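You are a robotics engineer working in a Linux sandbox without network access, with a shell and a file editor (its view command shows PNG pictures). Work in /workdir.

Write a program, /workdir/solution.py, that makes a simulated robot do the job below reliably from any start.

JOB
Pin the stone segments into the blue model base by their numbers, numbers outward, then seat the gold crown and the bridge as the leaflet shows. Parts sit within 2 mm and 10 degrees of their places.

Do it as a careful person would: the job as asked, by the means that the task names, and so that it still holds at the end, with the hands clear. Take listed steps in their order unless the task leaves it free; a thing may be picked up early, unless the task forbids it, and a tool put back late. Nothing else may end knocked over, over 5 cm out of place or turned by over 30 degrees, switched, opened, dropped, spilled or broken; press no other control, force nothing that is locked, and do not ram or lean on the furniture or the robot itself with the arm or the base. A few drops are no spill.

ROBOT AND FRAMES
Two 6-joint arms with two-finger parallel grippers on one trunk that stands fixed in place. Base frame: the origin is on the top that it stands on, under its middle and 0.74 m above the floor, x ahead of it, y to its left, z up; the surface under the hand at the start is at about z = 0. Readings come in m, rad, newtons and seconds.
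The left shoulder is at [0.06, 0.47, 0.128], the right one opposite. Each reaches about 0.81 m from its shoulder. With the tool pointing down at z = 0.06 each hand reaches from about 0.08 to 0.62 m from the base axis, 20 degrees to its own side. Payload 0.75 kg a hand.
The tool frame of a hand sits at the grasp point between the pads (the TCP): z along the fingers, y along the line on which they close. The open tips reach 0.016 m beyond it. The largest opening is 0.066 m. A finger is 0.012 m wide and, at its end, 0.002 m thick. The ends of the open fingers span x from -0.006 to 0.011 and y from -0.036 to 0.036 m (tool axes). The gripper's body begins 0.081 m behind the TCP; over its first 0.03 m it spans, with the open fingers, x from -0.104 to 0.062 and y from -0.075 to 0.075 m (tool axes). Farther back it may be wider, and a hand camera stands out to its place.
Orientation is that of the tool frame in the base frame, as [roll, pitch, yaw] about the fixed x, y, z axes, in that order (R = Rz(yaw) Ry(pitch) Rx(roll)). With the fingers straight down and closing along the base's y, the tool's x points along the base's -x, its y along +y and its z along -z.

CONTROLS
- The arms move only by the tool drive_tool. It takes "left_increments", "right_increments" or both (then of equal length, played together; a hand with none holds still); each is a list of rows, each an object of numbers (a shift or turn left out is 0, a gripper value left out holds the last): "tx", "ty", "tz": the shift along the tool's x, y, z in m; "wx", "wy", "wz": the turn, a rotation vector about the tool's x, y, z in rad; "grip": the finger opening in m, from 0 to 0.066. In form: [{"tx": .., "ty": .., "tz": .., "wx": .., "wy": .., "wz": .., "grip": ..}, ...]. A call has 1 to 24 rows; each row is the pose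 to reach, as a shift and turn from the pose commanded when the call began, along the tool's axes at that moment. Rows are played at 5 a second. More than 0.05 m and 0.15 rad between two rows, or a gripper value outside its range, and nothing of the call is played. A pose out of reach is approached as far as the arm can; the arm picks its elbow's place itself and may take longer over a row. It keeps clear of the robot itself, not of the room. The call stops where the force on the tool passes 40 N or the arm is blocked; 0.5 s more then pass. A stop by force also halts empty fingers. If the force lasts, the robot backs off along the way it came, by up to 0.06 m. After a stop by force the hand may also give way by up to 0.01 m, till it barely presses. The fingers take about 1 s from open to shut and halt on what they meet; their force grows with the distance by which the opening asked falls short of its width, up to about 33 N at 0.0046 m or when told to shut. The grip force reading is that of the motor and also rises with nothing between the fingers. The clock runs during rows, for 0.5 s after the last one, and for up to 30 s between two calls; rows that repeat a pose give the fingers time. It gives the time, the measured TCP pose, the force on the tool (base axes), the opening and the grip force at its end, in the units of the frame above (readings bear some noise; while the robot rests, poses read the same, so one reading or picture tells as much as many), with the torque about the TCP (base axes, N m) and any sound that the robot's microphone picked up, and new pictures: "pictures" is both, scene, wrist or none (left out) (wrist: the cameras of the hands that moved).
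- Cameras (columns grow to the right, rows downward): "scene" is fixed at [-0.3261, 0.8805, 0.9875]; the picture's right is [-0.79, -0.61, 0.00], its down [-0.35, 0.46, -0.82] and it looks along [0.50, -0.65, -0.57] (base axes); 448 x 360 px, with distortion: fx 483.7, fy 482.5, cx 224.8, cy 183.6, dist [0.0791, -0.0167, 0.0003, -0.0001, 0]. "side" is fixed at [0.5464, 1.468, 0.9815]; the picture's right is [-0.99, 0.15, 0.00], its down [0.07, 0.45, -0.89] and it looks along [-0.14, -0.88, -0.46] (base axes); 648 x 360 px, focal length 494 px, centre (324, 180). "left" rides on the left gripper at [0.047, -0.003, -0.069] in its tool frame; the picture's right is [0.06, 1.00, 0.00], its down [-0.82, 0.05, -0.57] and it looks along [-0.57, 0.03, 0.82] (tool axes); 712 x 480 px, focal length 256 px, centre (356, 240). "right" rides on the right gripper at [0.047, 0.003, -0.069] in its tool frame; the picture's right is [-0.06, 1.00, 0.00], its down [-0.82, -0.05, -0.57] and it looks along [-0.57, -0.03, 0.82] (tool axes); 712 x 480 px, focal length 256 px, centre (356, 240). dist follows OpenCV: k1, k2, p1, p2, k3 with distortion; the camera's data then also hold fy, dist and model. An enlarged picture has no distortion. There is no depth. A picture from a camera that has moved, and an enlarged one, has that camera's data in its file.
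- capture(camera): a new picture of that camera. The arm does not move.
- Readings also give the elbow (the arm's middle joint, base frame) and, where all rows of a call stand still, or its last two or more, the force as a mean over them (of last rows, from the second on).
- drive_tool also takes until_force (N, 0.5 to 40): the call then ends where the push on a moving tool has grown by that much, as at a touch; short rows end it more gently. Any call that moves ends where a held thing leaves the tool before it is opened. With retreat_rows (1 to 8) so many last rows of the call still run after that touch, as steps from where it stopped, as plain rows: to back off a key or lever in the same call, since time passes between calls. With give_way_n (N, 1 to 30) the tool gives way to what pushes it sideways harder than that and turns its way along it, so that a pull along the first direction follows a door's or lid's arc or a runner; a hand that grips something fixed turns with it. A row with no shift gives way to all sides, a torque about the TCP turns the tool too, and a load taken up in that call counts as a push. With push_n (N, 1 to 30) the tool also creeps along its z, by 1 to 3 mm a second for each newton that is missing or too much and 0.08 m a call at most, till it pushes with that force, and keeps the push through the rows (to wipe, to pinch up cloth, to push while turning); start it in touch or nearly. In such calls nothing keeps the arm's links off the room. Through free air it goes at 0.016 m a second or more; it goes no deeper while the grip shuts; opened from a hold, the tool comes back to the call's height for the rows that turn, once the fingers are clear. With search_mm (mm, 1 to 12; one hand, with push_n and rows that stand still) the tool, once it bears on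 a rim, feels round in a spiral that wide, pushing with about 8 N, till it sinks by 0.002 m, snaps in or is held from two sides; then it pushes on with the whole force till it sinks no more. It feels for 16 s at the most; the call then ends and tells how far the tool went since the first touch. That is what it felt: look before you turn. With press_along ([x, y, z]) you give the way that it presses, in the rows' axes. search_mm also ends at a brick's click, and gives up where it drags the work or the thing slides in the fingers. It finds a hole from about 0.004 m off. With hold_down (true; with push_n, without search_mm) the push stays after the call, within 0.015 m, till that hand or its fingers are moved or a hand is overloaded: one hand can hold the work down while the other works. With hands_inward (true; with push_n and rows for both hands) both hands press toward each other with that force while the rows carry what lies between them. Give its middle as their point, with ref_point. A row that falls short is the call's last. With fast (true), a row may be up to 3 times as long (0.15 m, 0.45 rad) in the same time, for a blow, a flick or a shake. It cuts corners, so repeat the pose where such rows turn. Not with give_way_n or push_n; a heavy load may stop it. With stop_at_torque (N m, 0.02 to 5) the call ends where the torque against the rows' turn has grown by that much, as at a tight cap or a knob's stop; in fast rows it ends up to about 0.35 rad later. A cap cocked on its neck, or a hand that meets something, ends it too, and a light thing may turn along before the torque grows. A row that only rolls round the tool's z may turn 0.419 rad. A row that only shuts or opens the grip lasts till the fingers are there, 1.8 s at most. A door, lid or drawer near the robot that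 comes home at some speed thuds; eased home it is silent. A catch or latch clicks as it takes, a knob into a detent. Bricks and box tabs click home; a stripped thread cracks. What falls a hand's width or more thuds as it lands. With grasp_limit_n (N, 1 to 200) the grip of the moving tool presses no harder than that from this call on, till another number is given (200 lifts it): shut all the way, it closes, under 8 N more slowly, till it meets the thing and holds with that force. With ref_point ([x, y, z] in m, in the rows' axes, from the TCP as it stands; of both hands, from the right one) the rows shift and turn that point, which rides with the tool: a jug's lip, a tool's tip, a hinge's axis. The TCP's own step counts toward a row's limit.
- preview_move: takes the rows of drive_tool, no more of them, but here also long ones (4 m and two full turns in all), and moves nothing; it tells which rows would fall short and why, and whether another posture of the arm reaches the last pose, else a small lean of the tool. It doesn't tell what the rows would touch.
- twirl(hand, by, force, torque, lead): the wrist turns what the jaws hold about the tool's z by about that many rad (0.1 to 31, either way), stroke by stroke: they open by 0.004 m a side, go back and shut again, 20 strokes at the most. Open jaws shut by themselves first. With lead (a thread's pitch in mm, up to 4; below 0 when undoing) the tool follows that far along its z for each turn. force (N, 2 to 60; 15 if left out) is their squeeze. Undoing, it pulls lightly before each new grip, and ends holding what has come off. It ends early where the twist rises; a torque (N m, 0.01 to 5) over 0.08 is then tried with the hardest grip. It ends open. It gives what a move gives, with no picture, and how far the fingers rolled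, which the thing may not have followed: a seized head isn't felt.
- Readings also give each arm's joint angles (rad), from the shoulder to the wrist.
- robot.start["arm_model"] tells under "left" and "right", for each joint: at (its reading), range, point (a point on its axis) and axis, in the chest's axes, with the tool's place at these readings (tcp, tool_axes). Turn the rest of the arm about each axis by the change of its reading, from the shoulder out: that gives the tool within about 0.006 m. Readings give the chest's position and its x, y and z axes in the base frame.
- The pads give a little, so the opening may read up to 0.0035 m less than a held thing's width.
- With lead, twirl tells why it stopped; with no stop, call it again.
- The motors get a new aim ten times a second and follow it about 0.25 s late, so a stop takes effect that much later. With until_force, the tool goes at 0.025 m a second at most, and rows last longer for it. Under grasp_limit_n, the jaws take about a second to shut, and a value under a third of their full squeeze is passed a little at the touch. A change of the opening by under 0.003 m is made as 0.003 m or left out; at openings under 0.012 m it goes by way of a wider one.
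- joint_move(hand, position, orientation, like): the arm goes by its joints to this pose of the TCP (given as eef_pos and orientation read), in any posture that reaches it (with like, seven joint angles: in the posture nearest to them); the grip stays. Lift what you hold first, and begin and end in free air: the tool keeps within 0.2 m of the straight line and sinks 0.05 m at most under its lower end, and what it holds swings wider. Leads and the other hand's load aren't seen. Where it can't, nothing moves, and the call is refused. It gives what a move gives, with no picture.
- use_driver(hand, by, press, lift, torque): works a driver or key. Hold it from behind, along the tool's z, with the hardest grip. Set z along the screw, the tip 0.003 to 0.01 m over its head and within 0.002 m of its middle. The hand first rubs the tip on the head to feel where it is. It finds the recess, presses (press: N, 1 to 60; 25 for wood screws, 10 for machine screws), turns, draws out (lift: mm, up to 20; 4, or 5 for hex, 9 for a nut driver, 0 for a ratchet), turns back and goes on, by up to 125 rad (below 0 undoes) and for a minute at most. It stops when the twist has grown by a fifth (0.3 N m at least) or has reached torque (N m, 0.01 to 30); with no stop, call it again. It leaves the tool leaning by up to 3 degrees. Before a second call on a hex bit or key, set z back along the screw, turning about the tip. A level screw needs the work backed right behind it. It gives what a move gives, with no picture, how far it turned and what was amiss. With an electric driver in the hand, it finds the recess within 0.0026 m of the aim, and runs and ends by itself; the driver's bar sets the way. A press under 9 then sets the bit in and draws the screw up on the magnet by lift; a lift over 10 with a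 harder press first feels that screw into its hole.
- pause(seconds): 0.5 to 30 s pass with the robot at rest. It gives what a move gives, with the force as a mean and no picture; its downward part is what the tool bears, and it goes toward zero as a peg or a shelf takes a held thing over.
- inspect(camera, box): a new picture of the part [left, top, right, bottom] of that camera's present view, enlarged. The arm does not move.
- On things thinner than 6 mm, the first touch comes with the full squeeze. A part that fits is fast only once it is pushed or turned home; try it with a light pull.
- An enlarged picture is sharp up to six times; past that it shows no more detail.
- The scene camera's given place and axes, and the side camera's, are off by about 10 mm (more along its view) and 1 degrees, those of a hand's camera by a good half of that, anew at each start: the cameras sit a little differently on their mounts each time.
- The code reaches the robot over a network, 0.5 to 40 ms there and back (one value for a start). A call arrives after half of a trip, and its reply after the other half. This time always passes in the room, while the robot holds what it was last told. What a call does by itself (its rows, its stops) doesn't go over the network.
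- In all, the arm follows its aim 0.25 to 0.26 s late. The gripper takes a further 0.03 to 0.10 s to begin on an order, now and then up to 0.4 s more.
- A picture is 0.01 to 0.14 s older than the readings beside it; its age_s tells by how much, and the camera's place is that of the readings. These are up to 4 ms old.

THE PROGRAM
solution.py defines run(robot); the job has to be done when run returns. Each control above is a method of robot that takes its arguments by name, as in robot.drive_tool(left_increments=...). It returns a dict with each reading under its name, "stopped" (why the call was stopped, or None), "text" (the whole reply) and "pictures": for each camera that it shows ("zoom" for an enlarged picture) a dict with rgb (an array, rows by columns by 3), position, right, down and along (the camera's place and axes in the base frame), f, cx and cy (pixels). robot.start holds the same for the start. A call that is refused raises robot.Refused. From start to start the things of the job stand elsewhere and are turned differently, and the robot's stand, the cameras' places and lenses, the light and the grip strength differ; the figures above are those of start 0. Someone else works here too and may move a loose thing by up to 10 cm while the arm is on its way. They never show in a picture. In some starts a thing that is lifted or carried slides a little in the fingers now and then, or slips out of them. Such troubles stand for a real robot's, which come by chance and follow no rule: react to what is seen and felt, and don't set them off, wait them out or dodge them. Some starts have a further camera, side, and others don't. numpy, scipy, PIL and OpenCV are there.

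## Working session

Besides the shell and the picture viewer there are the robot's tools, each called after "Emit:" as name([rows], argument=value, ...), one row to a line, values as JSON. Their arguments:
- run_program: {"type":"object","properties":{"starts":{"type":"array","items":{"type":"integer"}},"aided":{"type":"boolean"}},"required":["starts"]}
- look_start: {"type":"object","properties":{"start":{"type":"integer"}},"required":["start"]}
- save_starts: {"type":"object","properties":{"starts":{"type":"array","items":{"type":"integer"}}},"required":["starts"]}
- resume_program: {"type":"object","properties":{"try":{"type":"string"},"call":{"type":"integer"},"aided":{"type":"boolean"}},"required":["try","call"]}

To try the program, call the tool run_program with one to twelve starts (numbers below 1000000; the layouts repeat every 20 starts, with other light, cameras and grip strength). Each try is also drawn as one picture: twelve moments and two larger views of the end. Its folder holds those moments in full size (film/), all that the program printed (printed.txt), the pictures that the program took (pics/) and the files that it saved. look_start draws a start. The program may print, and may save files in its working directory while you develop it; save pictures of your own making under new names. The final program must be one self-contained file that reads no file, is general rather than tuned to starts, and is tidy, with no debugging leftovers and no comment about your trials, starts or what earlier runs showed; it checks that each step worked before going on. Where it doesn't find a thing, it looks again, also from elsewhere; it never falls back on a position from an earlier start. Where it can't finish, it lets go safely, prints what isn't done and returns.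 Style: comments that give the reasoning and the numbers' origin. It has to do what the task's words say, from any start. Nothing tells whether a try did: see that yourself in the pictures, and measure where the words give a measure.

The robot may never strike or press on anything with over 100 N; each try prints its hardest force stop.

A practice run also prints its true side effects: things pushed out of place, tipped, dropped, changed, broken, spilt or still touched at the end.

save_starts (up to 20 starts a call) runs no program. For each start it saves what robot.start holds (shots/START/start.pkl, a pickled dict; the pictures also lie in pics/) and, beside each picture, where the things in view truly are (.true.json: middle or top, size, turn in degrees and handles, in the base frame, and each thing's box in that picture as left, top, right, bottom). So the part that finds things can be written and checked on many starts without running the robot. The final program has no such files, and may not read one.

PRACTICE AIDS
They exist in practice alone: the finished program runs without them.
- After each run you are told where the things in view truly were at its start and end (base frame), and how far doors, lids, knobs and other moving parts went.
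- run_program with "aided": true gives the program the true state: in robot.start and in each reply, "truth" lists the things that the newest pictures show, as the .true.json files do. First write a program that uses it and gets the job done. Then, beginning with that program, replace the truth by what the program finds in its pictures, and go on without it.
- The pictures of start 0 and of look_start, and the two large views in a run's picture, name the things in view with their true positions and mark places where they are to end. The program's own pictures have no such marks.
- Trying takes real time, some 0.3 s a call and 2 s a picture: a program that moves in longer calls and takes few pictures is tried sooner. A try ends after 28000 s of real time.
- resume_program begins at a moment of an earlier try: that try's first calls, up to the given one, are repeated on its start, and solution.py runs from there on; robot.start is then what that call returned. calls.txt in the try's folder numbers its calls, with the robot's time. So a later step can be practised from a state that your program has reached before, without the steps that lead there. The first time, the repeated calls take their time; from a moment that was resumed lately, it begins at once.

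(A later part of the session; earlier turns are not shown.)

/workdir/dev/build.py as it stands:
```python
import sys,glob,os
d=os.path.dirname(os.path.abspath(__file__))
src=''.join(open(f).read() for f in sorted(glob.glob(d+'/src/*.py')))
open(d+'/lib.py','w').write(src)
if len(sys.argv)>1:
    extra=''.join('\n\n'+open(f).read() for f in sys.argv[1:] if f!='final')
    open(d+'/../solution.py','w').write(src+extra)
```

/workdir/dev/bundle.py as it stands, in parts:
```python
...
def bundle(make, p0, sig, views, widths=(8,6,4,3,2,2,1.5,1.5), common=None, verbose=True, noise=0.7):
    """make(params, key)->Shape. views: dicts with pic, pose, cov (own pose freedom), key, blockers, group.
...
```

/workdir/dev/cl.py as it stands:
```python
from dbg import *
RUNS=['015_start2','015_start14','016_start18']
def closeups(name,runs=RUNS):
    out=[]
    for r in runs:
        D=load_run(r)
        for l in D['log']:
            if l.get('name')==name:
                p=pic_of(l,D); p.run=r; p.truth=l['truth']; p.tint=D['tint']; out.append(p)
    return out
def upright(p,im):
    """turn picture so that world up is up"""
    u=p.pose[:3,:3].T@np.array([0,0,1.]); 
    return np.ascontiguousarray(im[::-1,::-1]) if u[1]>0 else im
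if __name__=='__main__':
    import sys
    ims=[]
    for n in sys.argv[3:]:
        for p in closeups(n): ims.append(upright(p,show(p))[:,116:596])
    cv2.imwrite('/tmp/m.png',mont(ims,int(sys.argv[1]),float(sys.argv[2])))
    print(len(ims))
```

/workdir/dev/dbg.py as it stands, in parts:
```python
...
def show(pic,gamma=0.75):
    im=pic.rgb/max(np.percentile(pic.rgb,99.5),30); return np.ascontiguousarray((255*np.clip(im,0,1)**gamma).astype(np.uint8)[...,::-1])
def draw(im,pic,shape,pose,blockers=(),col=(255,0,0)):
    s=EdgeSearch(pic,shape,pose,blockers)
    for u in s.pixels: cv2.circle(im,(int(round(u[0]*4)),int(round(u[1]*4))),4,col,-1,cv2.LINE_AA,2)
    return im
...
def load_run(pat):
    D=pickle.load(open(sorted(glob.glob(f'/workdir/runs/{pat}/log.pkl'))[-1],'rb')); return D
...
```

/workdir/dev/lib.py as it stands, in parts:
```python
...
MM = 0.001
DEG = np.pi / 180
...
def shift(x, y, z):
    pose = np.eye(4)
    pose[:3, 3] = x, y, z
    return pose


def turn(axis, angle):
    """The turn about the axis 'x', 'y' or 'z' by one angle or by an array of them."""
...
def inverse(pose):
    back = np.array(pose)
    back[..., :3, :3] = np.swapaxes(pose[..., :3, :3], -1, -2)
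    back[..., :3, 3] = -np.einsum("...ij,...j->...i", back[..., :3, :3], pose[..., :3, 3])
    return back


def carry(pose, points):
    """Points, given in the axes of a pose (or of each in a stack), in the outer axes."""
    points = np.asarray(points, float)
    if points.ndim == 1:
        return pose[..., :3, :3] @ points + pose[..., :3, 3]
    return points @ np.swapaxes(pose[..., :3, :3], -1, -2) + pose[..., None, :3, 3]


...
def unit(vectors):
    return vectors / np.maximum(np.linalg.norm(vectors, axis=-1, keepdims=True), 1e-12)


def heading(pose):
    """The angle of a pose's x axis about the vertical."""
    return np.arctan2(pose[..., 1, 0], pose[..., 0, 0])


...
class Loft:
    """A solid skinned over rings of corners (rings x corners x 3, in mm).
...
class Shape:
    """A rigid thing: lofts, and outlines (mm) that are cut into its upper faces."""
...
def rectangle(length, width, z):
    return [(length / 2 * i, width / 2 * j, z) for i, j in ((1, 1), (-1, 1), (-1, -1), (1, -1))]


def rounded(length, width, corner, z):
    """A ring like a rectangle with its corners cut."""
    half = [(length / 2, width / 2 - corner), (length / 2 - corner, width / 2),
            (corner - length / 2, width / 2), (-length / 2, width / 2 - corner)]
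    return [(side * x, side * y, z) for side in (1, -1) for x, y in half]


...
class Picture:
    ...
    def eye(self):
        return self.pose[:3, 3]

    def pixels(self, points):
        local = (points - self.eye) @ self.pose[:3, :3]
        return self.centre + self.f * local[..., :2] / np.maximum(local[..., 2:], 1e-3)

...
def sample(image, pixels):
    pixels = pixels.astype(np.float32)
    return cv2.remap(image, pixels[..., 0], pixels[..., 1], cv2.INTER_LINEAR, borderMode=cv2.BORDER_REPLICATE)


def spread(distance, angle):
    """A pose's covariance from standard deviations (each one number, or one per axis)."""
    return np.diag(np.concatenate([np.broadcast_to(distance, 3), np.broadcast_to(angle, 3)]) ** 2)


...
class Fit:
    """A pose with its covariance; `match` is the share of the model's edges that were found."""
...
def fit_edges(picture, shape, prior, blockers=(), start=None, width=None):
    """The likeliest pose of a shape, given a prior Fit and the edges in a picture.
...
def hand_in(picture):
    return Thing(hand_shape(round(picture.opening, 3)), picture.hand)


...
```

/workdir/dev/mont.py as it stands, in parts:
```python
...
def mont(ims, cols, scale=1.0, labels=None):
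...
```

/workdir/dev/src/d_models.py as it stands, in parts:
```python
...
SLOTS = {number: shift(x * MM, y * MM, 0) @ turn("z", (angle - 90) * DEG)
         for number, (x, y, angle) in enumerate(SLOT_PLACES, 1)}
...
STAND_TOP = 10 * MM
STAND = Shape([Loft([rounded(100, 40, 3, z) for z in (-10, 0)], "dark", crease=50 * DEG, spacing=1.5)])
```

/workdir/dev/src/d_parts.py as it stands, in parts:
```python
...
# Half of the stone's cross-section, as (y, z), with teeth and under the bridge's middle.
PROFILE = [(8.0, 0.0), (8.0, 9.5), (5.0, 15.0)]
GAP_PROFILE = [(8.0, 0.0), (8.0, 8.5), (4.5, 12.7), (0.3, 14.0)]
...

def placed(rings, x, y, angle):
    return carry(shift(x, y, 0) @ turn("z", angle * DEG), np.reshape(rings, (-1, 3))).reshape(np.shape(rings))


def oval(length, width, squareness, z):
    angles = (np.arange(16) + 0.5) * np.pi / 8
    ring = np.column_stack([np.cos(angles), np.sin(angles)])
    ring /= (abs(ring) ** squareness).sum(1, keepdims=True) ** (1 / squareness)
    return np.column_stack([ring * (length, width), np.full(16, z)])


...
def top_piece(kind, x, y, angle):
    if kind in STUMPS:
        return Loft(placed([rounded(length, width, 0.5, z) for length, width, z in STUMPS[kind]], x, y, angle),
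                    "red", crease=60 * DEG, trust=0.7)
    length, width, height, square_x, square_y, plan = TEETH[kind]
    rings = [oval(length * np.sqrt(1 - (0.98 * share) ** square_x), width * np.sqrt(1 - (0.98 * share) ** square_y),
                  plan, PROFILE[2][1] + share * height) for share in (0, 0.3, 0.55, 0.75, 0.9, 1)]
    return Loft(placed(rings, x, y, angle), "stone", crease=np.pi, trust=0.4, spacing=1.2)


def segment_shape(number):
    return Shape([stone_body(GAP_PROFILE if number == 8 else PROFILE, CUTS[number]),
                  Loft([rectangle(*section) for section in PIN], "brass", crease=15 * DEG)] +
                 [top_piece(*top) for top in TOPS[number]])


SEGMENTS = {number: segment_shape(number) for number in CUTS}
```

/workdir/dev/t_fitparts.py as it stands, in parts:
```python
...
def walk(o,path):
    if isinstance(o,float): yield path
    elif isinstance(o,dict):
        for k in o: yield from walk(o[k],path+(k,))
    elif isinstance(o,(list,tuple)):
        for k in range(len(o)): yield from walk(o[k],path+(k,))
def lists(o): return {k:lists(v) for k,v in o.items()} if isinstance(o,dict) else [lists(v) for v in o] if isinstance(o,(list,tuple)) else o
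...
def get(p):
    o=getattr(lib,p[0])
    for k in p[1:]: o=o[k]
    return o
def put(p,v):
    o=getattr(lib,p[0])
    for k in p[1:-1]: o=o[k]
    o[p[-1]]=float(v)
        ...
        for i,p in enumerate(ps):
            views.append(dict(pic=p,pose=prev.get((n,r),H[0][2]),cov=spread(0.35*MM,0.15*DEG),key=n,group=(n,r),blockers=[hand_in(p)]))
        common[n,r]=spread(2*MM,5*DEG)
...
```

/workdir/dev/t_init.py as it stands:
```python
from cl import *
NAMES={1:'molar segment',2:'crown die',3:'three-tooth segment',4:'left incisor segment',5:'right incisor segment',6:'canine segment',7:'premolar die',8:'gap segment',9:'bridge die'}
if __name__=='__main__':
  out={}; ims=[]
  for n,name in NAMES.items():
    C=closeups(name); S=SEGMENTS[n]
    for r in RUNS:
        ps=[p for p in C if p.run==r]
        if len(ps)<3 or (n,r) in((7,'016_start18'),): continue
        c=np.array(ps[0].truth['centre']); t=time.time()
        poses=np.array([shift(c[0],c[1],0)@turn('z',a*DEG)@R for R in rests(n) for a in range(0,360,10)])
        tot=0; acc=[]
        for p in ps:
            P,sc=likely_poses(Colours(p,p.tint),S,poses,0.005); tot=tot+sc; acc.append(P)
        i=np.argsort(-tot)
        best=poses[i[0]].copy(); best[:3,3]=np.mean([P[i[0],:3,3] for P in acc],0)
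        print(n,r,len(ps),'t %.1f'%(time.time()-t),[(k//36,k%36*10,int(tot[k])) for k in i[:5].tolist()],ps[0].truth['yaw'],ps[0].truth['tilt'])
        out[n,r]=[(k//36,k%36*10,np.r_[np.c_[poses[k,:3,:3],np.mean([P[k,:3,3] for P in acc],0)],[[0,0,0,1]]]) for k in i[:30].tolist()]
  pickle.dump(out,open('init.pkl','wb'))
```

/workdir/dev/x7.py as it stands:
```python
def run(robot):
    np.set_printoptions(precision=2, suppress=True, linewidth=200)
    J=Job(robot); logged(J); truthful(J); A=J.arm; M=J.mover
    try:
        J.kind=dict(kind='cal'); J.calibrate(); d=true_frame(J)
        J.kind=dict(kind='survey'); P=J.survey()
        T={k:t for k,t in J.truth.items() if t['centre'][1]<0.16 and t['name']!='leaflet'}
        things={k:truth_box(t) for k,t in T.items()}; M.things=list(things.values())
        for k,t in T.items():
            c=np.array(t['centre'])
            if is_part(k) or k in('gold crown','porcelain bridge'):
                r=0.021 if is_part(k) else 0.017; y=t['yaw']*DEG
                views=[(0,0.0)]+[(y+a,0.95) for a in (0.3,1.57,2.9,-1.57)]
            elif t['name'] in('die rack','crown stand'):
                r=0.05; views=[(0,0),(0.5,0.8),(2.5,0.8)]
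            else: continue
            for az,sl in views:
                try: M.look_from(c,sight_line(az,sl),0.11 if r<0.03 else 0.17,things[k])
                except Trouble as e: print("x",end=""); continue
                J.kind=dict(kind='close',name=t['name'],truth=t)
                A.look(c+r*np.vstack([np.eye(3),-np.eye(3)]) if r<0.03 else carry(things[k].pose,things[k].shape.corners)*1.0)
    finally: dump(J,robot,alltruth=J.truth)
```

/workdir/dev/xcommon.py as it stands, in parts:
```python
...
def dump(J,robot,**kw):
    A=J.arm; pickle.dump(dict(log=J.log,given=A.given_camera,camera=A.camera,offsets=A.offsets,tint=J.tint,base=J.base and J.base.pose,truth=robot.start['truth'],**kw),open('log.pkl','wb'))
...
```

View /tmp/m.png

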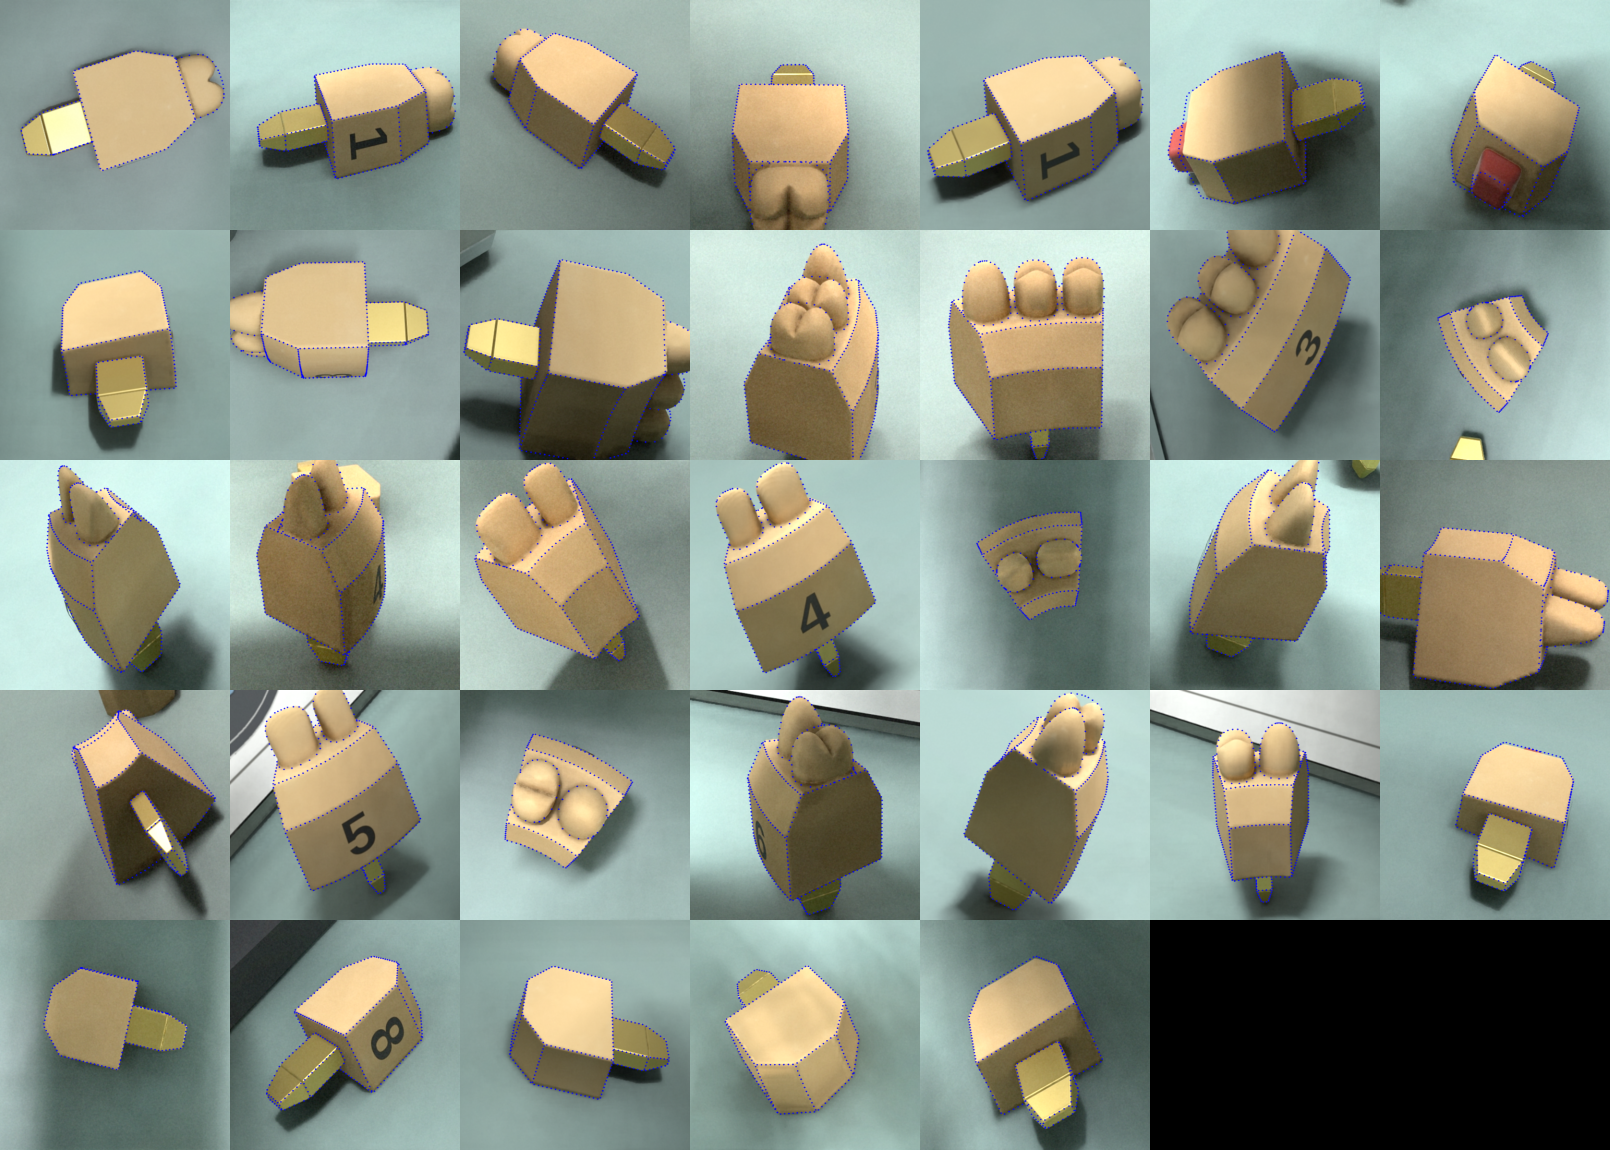

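```bash
cd /workdir/dev
python3 - <<'E'
p='src/d_parts.py'; s=open(p).read()
a=s.index("PROFILE = [(8.0"); b=s.index("def placed")
s=s[:a]+'''PROFILE = [(8.05, 0.0), (8.05, 11.0), (5.3, 16.95)]
GAP_PROFILE = [(8.05, 0.0), (8.05, 11.1), (3.6, 15.4)]
# The pin's sections: thickness, width and z.
PIN = [(2.8, 6.9, 0.0), (2.8, 6.9, -7.0), (1.2, 4.1, -11.05)]
# Kinds of tooth: half length, half width, height, how square each side view is, and the plan.
TEETH = {"molar": (4.5, 5.1, 6.7, 5.8, 4.8, 3.5), "premolar": (3.1, 4.3, 6.85, 4.7, 4.5, 2.6),
         "canine": (3.45, 3.7, 8.1, 2.85, 1.4, 2.25), "central": (3.65, 3.1, 7.9, 8.0, 0.9, 2.85),
         "lateral": (2.8, 3.1, 7.9, 7.5, 0.9, 2.8)}
# The stumps' sections: length, width and z.
STUMPS = {"large": [(5.15, 6.2, 16.95), (3.95, 4.7, 20.45)], "small": [(3.65, 5.25, 16.95), (2.8, 3.75, 20.45)]}
# Each segment's two cut faces (x, y and turn), and what stands on it (kind, x, y and turn).
CUTS = {1: ((-4.4, -0.05, 2.4), (4.45, 0.0, -1.4)), 2: ((-4.7, -0.1, 5.1), (4.85, -0.15, -4.3)),
        3: ((-10.05, -1.45, 20.1), (10.3, -1.05, -11.2)), 4: ((-6.95, -1.2, 20.7), (7.0, -1.2, -20.4)),
        5: ((-6.95, -1.25, 20.9), (7.0, -1.2, -20.1)), 6: ((-6.8, -0.75, 10.4), (6.8, -0.75, -15.6)),
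        7: ((-3.3, -0.1, 3.5), (3.4, -0.1, -3.6)), 8: ((-4.4, -0.1, 3.2), (4.45, -0.15, -5.0)),
        9: ((-4.8, -0.05, 1.5), (4.85, -0.1, -2.9))}
TOPS = {1: [("molar", 0.0, 0.0, 0.0)], 2: [("large", 0.0, 0.0, 0.0)],
        3: [("premolar", 7.35, -0.55, -8.0), ("premolar", 0.45, -0.1, -1.0), ("canine", -6.85, -0.7, 11.0)],
        4: [("lateral", 4.2, -0.45, -12.0), ("central", -3.35, -0.3, 10.0)],
        5: [("central", 3.35, -0.3, -10.0), ("lateral", -4.2, -0.45, 12.0)],
        6: [("canine", 3.55, -0.15, -6.0), ("premolar", -3.75, -0.3, 6.0)],
        7: [("small", 0.0, 0.0, 0.0)], 8: [], 9: [("large", 0.0, 0.0, 0.0)]}
# The crown and the bridge's three teeth: sections (half length, half width, z) from the rim up.
CAPS = {2: [(4.2, 4.6, 0.0), (4.8, 5.2, 3.5), (4.4, 4.7, 6.2), (3.2, 3.3, 7.8)],
        7: [(3.0, 3.8, 0.0), (3.4, 4.4, 3.5), (3.0, 3.9, 6.2), (1.8, 2.8, 7.8)],
        8: [(3.5, 4.0, 0.0), (4.4, 5.0, 3.5), (4.0, 4.5, 6.2), (2.8, 3.2, 7.8)],
        9: [(4.2, 4.6, 0.0), (4.8, 5.2, 3.5), (4.4, 4.7, 6.2), (3.2, 3.3, 7.8)]}
# The stand: its plate's length, width and thickness, how high the posts reach, their
# lengths and widths, and where (x, y and turn) the crown and the bridge sit.
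PLATE = (100.0, 40.0, 8.0, 22.0)
POSTS = {2: (8.0, 8.0), 7: (6.0, 8.0), 9: (8.0, 8.0)}
SEATS = {"crown": (28.0, 0.0, 0.0), "bridge": (-20.0, 0.0, 0.0)}


'''+s[b:]
s=s.replace('''SEGMENTS = {number: segment_shape(number) for number in CUTS}
''','''# Each cap covers the segments with these numbers, and has the axes of the middle one.
COVERS = {"crown": (2,), "bridge": (7, 8, 9)}


def over_segment(name, number, rings):
    """Rings that are given over a segment, in the axes of the cap that covers it."""
    covered = COVERS[name]
    pose = inverse(SLOTS[covered[len(covered) // 2]]) @ SLOTS[number]
    return placed(rings, *pose[:2, 3] / MM, heading(pose) / DEG)


def cap_shape(name):
    return Shape([Loft(over_segment(name, number, [oval(length, width, 3.2, z) for length, width, z in CAPS[number]]),
                       "gold" if name == "crown" else "white", crease=55 * DEG) for number in COVERS[name]])


def stand_shape():
    length, width, top, post_top = PLATE
    posts = [placed(over_segment(name, number, [rectangle(*POSTS[number], z) for z in (top, post_top)]), *SEATS[name])
             for name in COVERS for number in COVERS[name] if number in POSTS]
    return Shape([Loft([rounded(length, width, 2.5, z) for z in (0, top)], "dark", crease=50 * DEG, spacing=1.5)] +
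                 [Loft(rings, "black") for rings in posts])


SEGMENTS = {number: segment_shape(number) for number in CUTS}
STAND = stand_shape()
''')
open(p,'w').write(s)
p='src/d_models.py'; s=open(p).read()
s=s[:s.index('STAND = Shape')]
open(p,'w').write(s)
E
python3 build.py; cat > t_fitcaps.py <<'E'
from bundle import *
from cl import closeups,RUNS,upright
import t_fitparts as F, lib, sys
TABLES=['CAPS','PLATE','POSTS','SEATS']
for t in TABLES: setattr(lib,t,F.lists(getattr(lib,t)))
PATHS=[p for t in TABLES for p in F.walk(getattr(lib,t),(t,))]
def sigma(p):
    if p[0]=='CAPS' and p[2:]==(0,2): return 0
    if p[0]=='CAPS' and p[3]==2: return 0.4
    if p[0]=='SEATS': return 0.01 if p[1:]==('crown',2) else 3
    return 2 if p[0]=='PLATE' else 0.8
cache={}
def make(p,key):
    k=tuple(p)
    if k not in cache:
        for v,q in zip(p,PATHS): F.put(q,v)
        L=stand_shape().lofts
        for n in COVERS:
            for number in COVERS[n]:
                rings=over_segment(n,number,[oval(a,b,3.2,z+lib.PLATE[3]) for a,b,z in lib.CAPS[number]])
                L=L+[Loft(placed(rings,*lib.SEATS[n]),'gold',crease=55*DEG)]
        cache[k]=Shape(L)
    return cache[k]
views=[]; common={}
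for r in RUNS:
    D=load_run(r); T=D['alltruth']
    ps=[p for n in('gold crown','porcelain bridge','crown stand') for p in closeups(n,[r])]
    if not ps or 'crown stand' not in T: continue
    c=np.array(T['crown stand']['centre']); cr=np.array(T['gold crown']['centre'])
    y=T['crown stand']['yaw']*DEG
    if (cr-c)[:2]@(np.cos(y),np.sin(y))<0: y+=np.pi
    pose=shift(c[0],c[1],0)@turn('z',y); print(r,y/DEG,carry(inverse(pose),cr)*1000,carry(inverse(pose),T['porcelain bridge']['centre'])*1000)
    for p in ps: views.append(dict(pic=p,pose=pose,cov=spread(0.35*MM,0.1*DEG),key=0,group=r,blockers=[hand_in(p)]))
    common[r]=spread((2*MM,2*MM,0.5*MM),(0.3*DEG,0.3*DEG,2*DEG))
p0=[F.get(q) for q in PATHS]; sig=[sigma(q) for q in PATHS]
p,sd=bundle(make,p0,sig,views,widths=eval(sys.argv[1]),common=common,noise=1.0)
S=make(p,0)
for v,q in zip(p,PATHS): F.put(q,round(v,2))
for t in TABLES: print(t,'=',getattr(lib,t))
ims=[upright(v['pic'],draw(show(v['pic']),v['pic'],S,v['pose'],v['blockers']))[:,76:636] for v in views]
cv2.imwrite('/tmp/m.png',mont(ims,5,0.55))
E
python3 t_fitcaps.py "(16,14,12,9,7,5,4,3,3,2.5,2,2)"
```

```text
015_start2 101.0 [27.649  0.738 26.   ] [-21.377   0.08   26.   ]
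016_start18 108.0 [28.46   0.216 26.   ] [-21.184  -0.477  26.   ]
match [0.91 0.83 0.62 0.91 0.88 0.67 0.42 0.41 0.77 0.83 0.92 0.94 0.92 0.9  0.95 0.98 0.87 0.87]
CAPS = {2: [[4.57, 4.78, 0.0], [4.85, 4.82, 3.17], [4.83, 4.3, 5.36], [3.21, 2.75, 7.47]], 7: [[3.15, 4.08, 0.0], [3.09, 3.92, 3.47], [2.9, 3.56, 6.2], [2.78, 3.51, 7.3]], 8: [[4.17, 4.99, 0.0], [4.76, 4.97, 4.31], [4.5, 4.47, 6.26], [3.95, 4.54, 7.29]], 9: [[4.63, 4.73, 0.0], [5.11, 4.83, 3.61], [4.77, 4.82, 6.32], [3.97, 4.24, 7.58]]}
PLATE = [100.88, 40.24, 8.7, 20.91]
POSTS = {2: [8.0, 8.8], 7: [6.12, 7.76], 9: [8.13, 8.16]}
SEATS = {'crown': [28.25, -0.08, 0.0], 'bridge': [-20.27, -0.1, 0.14]}
```

View /tmp/m.png

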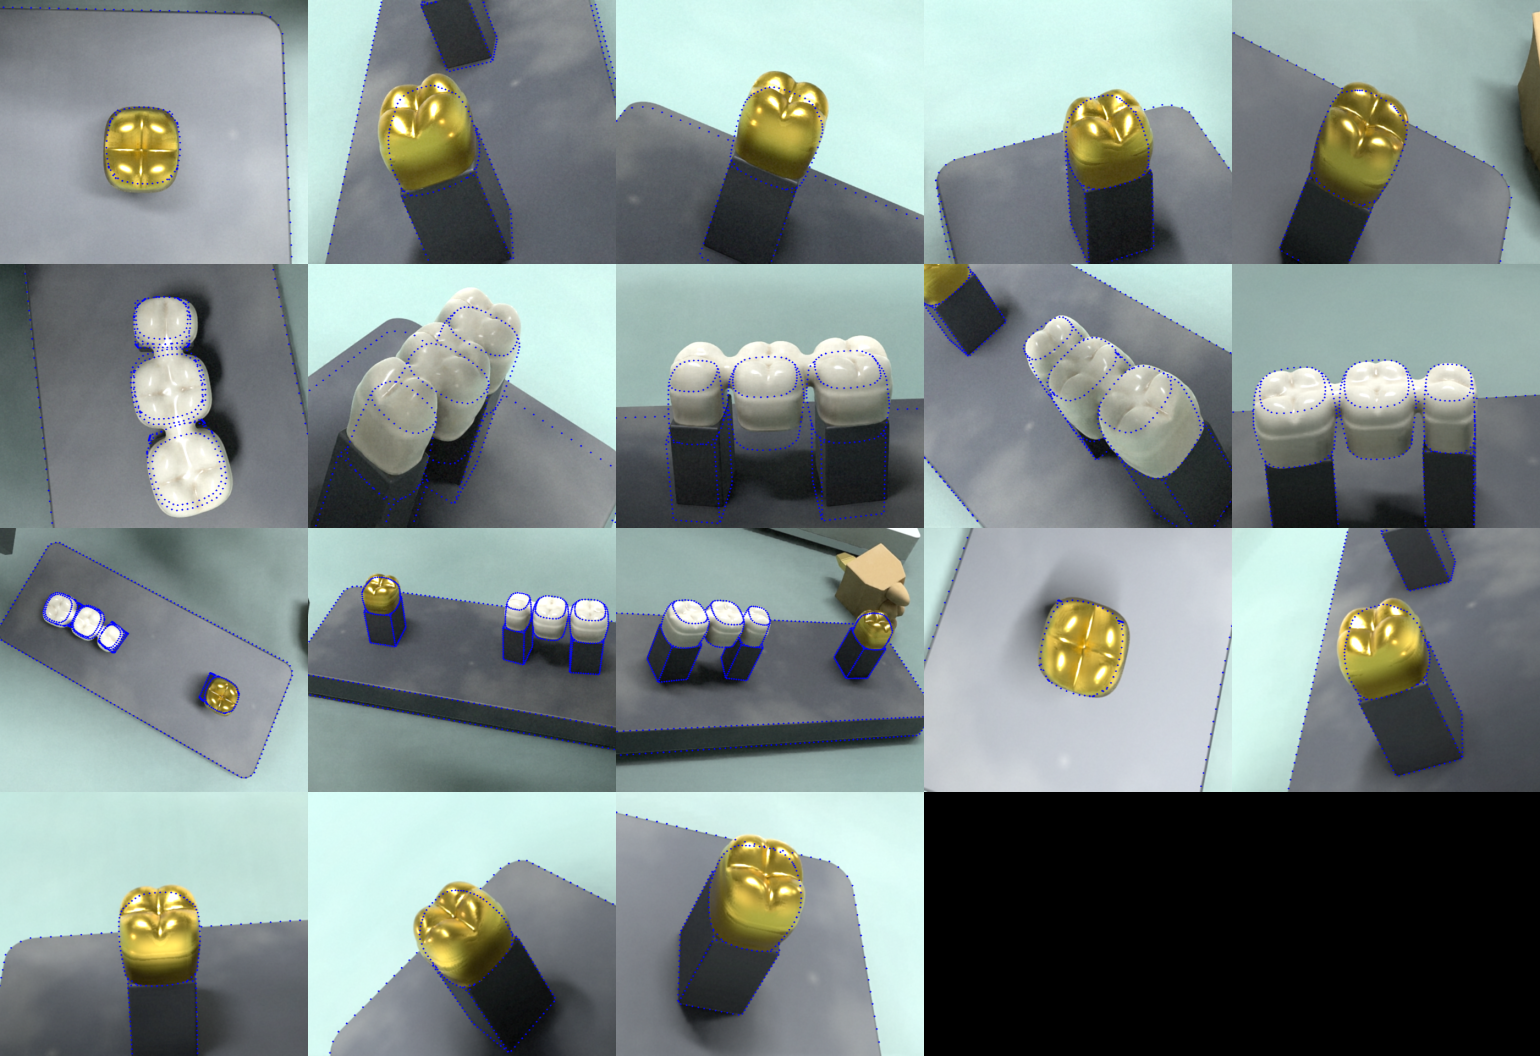

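```bash
cd /workdir/dev && python3 - <<'E'
import re
s=open('t_fitcaps.py').read()
s=s.replace("cov=spread(0.35*MM,0.1*DEG)","cov=spread(1.0*MM,0.2*DEG)").replace("crease=55*DEG","crease=np.pi")
s=s.replace("p,sd=bundle(","S=make(np.array(p0),0)\nfor v in views:\n    f=fit_edges(v['pic'],S,Fit(v['pose'],spread(1.3*MM,0.4*DEG)),v['blockers']); v['p0']=v['pose']; v['pose']=f.pose\np,sd=bundle(")
s+="\nfor v in views: print(np.round(v['pic'].pose[:3,:3].T@(v['pose']-v['p0'])[:3,3]*1000,1),np.round(v['pic'].reading,1))\n"
open('t_fitcaps.py','w').write(s)
p='src/d_parts.py'; s=open(p).read()
a=s.index("CAPS = {"); b=s.index("# The stand: its")
s=s[:a]+'''CAPS = {2: [(4.3, 4.6, 0.0), (4.8, 5.2, 3.5), (4.6, 4.9, 5.5), (3.9, 4.1, 7.0), (2.7, 2.8, 7.9)],
        7: [(3.0, 3.8, 0.0), (3.2, 4.4, 3.5), (3.0, 4.1, 5.5), (2.4, 3.4, 7.0), (1.4, 2.4, 7.9)],
        8: [(3.7, 4.2, 0.0), (4.5, 5.0, 3.5), (4.3, 4.7, 5.5), (3.6, 3.9, 7.0), (2.5, 2.7, 7.9)],
        9: [(4.3, 4.6, 0.0), (4.8, 5.2, 3.5), (4.6, 4.9, 5.5), (3.9, 4.1, 7.0), (2.7, 2.8, 7.9)]}
'''+s[b:]
s=s.replace("crease=55 * DEG) for number in COVERS","crease=np.pi) for number in COVERS").replace("PLATE = (100.0, 40.0, 8.0, 22.0)","PLATE = (100.3, 40.2, 9.0, 21.5)").replace("POSTS = {2: (8.0, 8.0)","POSTS = {2: (8.0, 8.6)").replace('"bridge": (-20.0','"bridge": (-20.3')
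open(p,'w').write(s)
E
python3 build.py; python3 t_fitcaps.py "(9,7,5,4,3,3,2.5,2,2)"; python3 - <<'E'
from cl import *
from t_init import NAMES
V=pickle.load(open('viewposes.pkl','rb')); i=0; E=[]
while i<len(V):
    n,r,_=V[i]; ps=[p for p in closeups(NAMES[n],[r])]; fs=[]
    for p in ps:
        f=fit_edges(p,SEGMENTS[n],Fit(V[i][2],spread(3*MM,3*DEG)),[hand_in(p)],V[i][2],3); fs.append(f); i+=1
    # lateral residuals about common point
    W=[np.eye(3)-np.outer(u,u) for u in [unit(f.pose[:3,3]-p.eye) for f,p in zip(fs,ps)]]
    c=np.linalg.solve(sum(W),sum(w@f.pose[:3,3] for w,f in zip(W,fs)))
    print(n,r[-7:],np.round([1000*np.linalg.norm(w@(f.pose[:3,3]-c)) for w,f in zip(W,fs)],1),np.round([1000*unit(f.pose[:3,3]-p.eye)@(f.pose[:3,3]-c) for p,f in zip(ps,fs)],1),'z %.1f'%(1000*carry(shift(*c-fs[0].pose[:3,3])@fs[0].pose,SEGMENTS[n].corners)[:,2].min()))
E
```

```text
015_start2 101.0 [27.649  0.738 26.   ] [-21.377   0.08   26.   ]
016_start18 108.0 [28.46   0.216 26.   ] [-21.184  -0.477  26.   ]
match [1.   0.95 0.94 0.95 0.94 0.91 0.93 0.94 0.95 0.94 0.97 0.98 0.96 0.98 0.95 0.95 0.9  0.87]
CAPS = {2: [[4.54, 4.74, 0.0], [4.94, 5.36, 3.5], [4.81, 5.14, 5.65], [4.65, 3.95, 6.59], [1.96, 2.77, 8.24]], 7: [[3.15, 3.96, 0.0], [3.35, 4.43, 3.62], [3.32, 4.13, 5.65], [2.88, 3.62, 7.08], [1.78, 3.0, 7.94]], 8: [[4.2, 4.77, 0.0], [4.54, 5.38, 3.5], [4.51, 5.02, 5.74], [4.02, 4.34, 7.32], [2.5, 2.7, 7.9]], 9: [[4.56, 4.8, 0.0], [4.96, 5.35, 3.48], [4.84, 5.06, 5.66], [4.39, 4.44, 7.23], [2.7, 2.8, 7.9]]}
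PLATE = [100.61, 40.09, 8.63, 20.93]
POSTS = {2: [7.98, 8.78], 7: [6.12, 7.78], 9: [8.03, 8.74]}
SEATS = {'crown': [28.21, -0.12, 0.0], 'bridge': [-20.18, -0.06, -0.2]}
[ 1.6 -1.8 -2. ] [ 1.2  0.5  1.6 -0.3  0.9 -2.1]
[2.7 1.5 1.4] [ 1.3  1.   0.6 -0.7  2.   2.6]
[-3.   1.4  0.8] [ 1.3  0.5  1.6 -1.   0.9  1.3]
[-2.6  1.4 -2.3] [ 0.9  0.4  1.7  0.6  0.6 -1. ]
[ 1.6  1.7 -2.7] [ 0.8  1.   0.5  0.5  2.1 -2.8]
[-2.6 -0.8 -2.8] [ 1.1  0.8  0.9 -0.2  1.7 -0.6]
[0.4 3.3 1.5] [ 1.2  1.   0.7 -0.7  2.   1.7]
[-1.6  3.   1. ] [ 1.1  0.3  1.8 -0.7  0.7  1.4]
[-1.8  2.5 -1.9] [ 0.7  0.4  1.7  0.7  0.8 -0.8]
[ 1.8  1.3 -3.1] [ 0.8  0.9  0.7  0.3  2.  -2.4]
[ 2.9 -0.3 -2.5] [ 1.   0.3  1.7 -0.1  0.9 -2.7]
[-2.5  2.9 -0.2] [ 1.1  0.3  1.8 -0.3  0.9  0.8]
[-0.2  0.4 -2.4] [ 0.6  0.5  1.4  0.5  1.2 -2.6]
[-1.7  0.8 -1.5] [0.9 0.7 1.  0.2 1.3 1.8]
[-0.5  2.5  0. ] [ 1.3  1.1  0.6 -0.6  1.8  2.5]
[-1.3  1.3 -2. ] [ 1.2  0.5  1.5 -0.6  0.8  1.2]
[ 1.1  0.8 -2.6] [ 0.8  0.6  1.3  0.7  0.9 -0.6]
[0.2 1.9 0.9] [ 0.8  1.   0.6  0.6  1.8 -2.7]
1 _start2 [0.4 0.4 0.4 0.1 0.3] [-0.8 -1.3 -1.  -0.9 -0.8] z -0.4
1 start14 [0.7 0.3 0.6 0.1 0.3] [-0.5 -0.1  0.1 -1.  -0.8] z -1.0
1 start18 [0.3 0.3 0.2 0.2] [-0.6 -0.4 -0.7 -0.4] z -0.2
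2 _start2 [0.3 0.3 0.4 0.2 0.2] [ 1.1 -0.1 -1.1 -0.4 -0.4] z -0.5
2 start18 [0.4 0.2 0.2 0.3 0.5] [ 1.1  0.6 -0.8  0.4 -0.3] z -0.8
3 _start2 [0.2 0.6 0.5 0.3 0.3] [-0.4 -1.2 -0.7 -0.5 -1.1] z 0.8
3 start14 [0.1 0.3 0.2 0.3 0.1] [-0.9 -0.1  0.4 -0.5 -0.1] z -2.1
3 start18 [0.4 0.2 0.4 0.1 0.2] [-0.6 -0.6  0.4 -0.2 -0.3] z 0.6
4 _start2 [0.3 0.2 0.3 0.1 0.2] [-1.5 -0.9 -0.4 -0.9 -0.7] z -0.1
4 start14 [0.  0.1 0.3 0.3 0.2] [-0.8 -0.8 -0.5 -0.7  0.1] z 0.7
4 start18 [0.1 0.2 0.1 0.2 0.3] [-0.9 -0.5  0.2  0.   0.1] z -0.0
5 _start2 [0.  0.5 0.2 0.2 0.5] [-1.6 -1.  -0.4 -0.9 -0.2] z 0.2
5 start14 [0.3 0.1 0.1 0.4 0.1] [-0.6 -0.3  0.3  0.  -0.1] z 0.1
5 start18 [0.1 0.2 0.2 0.4 0.2] [-0.9 -0.5 -0.1 -0.7  0.1] z -0.2
6 _start2 [0.1 0.2 0.1 0.1 0.1] [-0.7 -0.8 -0.6 -0.3 -0.2] z 0.2
6 start18 [0.2 0.2 0.3 0.4 0.2] [-0.4 -0.7  0.2  0.3  0.3] z 0.0
7 _start2 [0.  0.2 0.3 0.3 0.1] [-0.2  0.4 -1.1 -0.1 -0.8] z 1.2
8 _start2 [0.2 0.1 0.1 0.3 0.5] [-1.2 -0.1 -0.7 -0.5 -0.5] z -0.1
8 start18 [0.1 0.1 0.1 0.1 0.1] [ 0.7  0.2 -0.4  0.2 -0.1] z -0.8
9 _start2 [0.4 0.3 0.4 0.4 0.1] [ 0.2 -0.  -1.6 -0.5 -0.3] z 0.4
```

View /tmp/m.png

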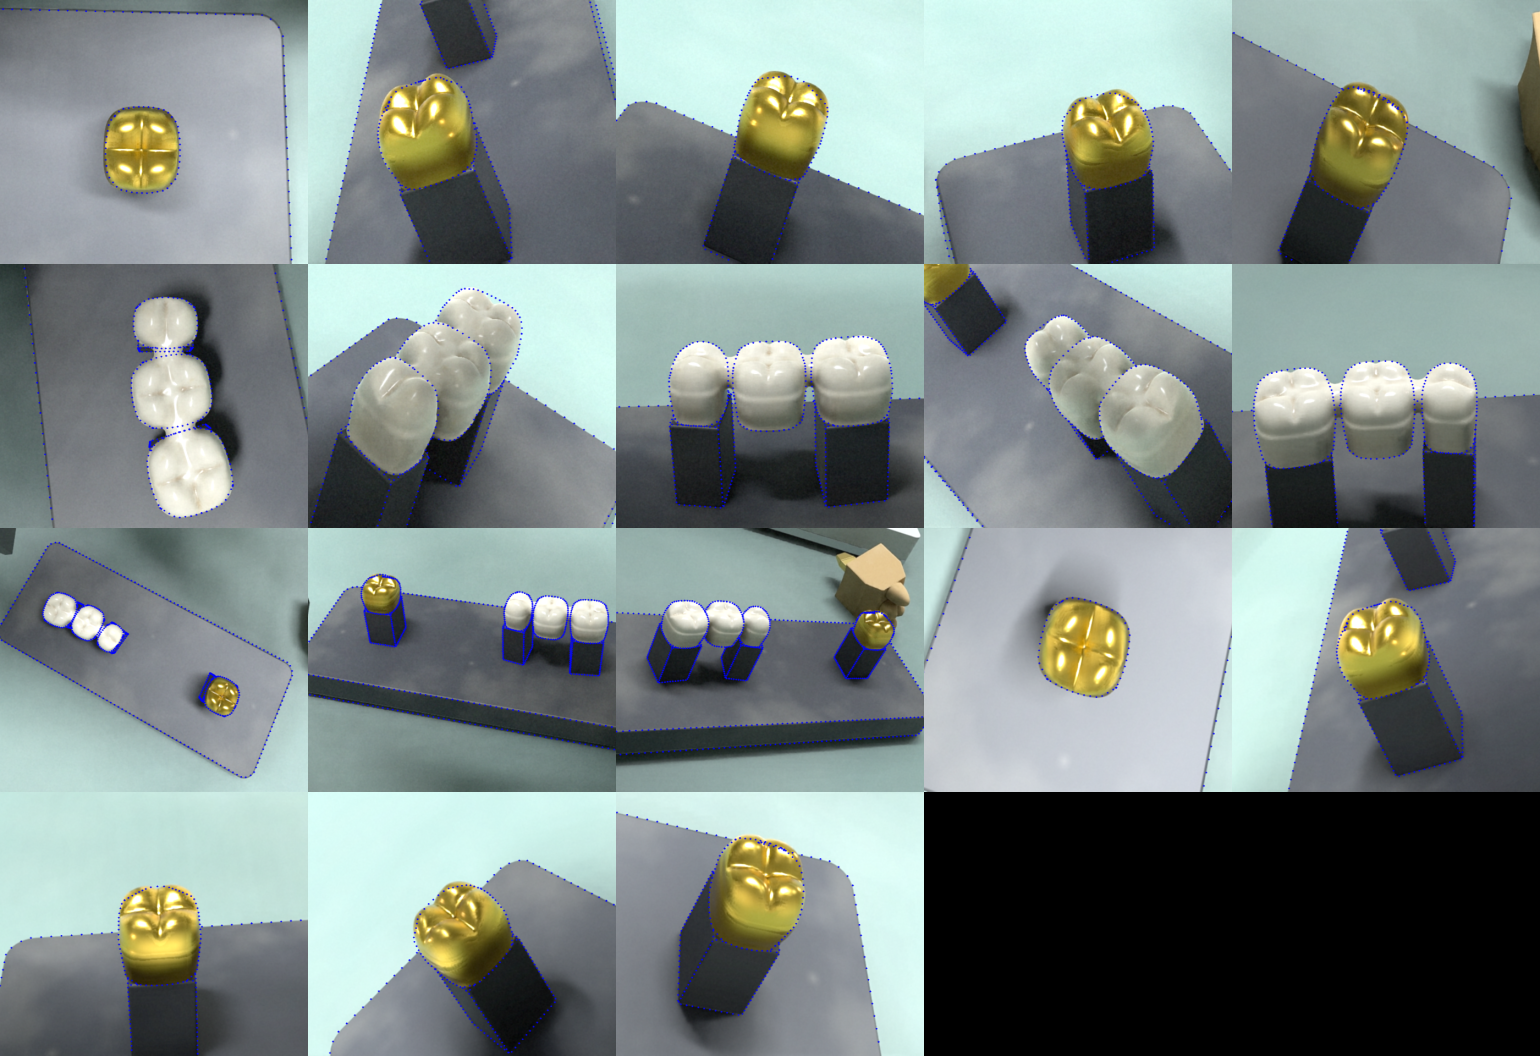

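```bash
cd /workdir/dev && python3 - <<'E'
p='src/d_parts.py'; s=open(p).read()
a=s.index("CAPS = {"); b=s.index("# The stand: its")
s=s[:a]+'''MOLAR_CAP = [(4.55, 4.8, 0.0), (4.95, 5.35, 3.5), (4.8, 5.1, 5.65), (4.35, 4.4, 7.2), (2.7, 2.8, 7.9)]
CAPS = {2: MOLAR_CAP, 9: MOLAR_CAP,
        7: [(3.15, 3.95, 0.0), (3.35, 4.45, 3.6), (3.3, 4.15, 5.65), (2.9, 3.6, 7.1), (1.8, 3.0, 7.9)],
        8: [(4.2, 4.75, 0.0), (4.55, 5.35, 3.5), (4.5, 5.0, 5.75), (4.0, 4.35, 7.3), (2.5, 2.7, 7.9)]}
'''+s[b:]
s=s.replace("PLATE = (100.3, 40.2, 9.0, 21.5)","PLATE = (100.5, 40.1, 9.7, 22.0)").replace("POSTS = {2: (8.0, 8.6), 7: (6.0, 8.0), 9: (8.0, 8.0)}","POSTS = {2: (8.0, 8.75), 7: (6.1, 7.8), 9: (8.0, 8.75)}").replace('"crown": (28.0','"crown": (28.2').replace('(-20.3','(-20.2').replace("for z in (0, top)]","for z in (1, top)]").replace("8.05,","8.1,")
open(p,'w').write(s)
E
python3 build.py; cat > t_rack.py <<'E'
from bundle import *
from cl import closeups,RUNS,upright
def make(p,count):
    extra,w,h,pitch,sx,sy,c=p
    out=[np.array(rectangle(sx,sy,0))+((i-(count-1)/2)*pitch,0,0) for i in range(count)]
    return Shape([Loft([rounded(count*34+extra,w,c,z) for z in(-h,0)],'white',crease=50*DEG,spacing=1.5)],out)
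p0=[4,40,18,34,3.3,7.5,3]; views=[]; common={}
for p in closeups('die rack'):
    t=p.truth; count=round((t['size'][0]-.004)/.034); pose=shift(*t['centre'][:2],.018)@turn('z',t['yaw']*DEG)
    f=fit_edges(p,make(p0,count),Fit(pose,spread(2*MM,1*DEG)),[hand_in(p)]); g=(p.run,count); common[g]=spread(3*MM,2*DEG)
    views.append(dict(pic=p,pose=f.pose,cov=spread(.6*MM,.2*DEG),key=count,group=g,blockers=[hand_in(p)]))
p,sd=bundle(make,p0,[2,1,1,1,.4,.4,1],views,widths=(5,4,3,2,2,1.5,1.5),common=common); print(p,sd)
ims=[upright(v['pic'],draw(show(v['pic']),v['pic'],make(p,v['key']),v['pose'],v['blockers'])) for v in views]
# glyphs
from t_init import NAMES
V=pickle.load(open('viewposes.pkl','rb')); i=0; G={}
while i<len(V):
    n,r,_=V[i]
    for p in closeups(NAMES[n],[r]):
        pose=V[i][2]; i+=1
        facing=unit(p.eye-carry(pose,(0,.008,.005)))@pose[:3,1]
        if facing>0.45:
            x,z=np.meshgrid(np.arange(4,-4,-.1),np.arange(11,0,-.1)); bend={3:.010,4:.018,5:.018,6:.012}.get(n,0.003)
            pts=np.dstack([x,8.1-bend*x*x,z])*MM
            G.setdefault(n,[]).append(sample(p.rgb,p.pixels(carry(pose,pts.reshape(-1,3))).reshape(110,80,2)))
pickle.dump(G,open('glyphs.pkl','wb'))
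g=mont([(255*x/x.max()).astype(np.uint8)[...,::-1] for n in G for x in G[n]],18,1)
m=mont(ims,3,0.68); cv2.imwrite('/tmp/m.png',np.vstack([m[:,:g.shape[1]],g]))
E
python3 t_rack.py
```

```text
match [1.   0.99 0.99 1.   0.99 0.85]
[ 4.425 39.975 16.999 34.078  3.366  7.51   2.678] [0.353 0.097 0.071 0.076 0.037 0.063 0.081]
```

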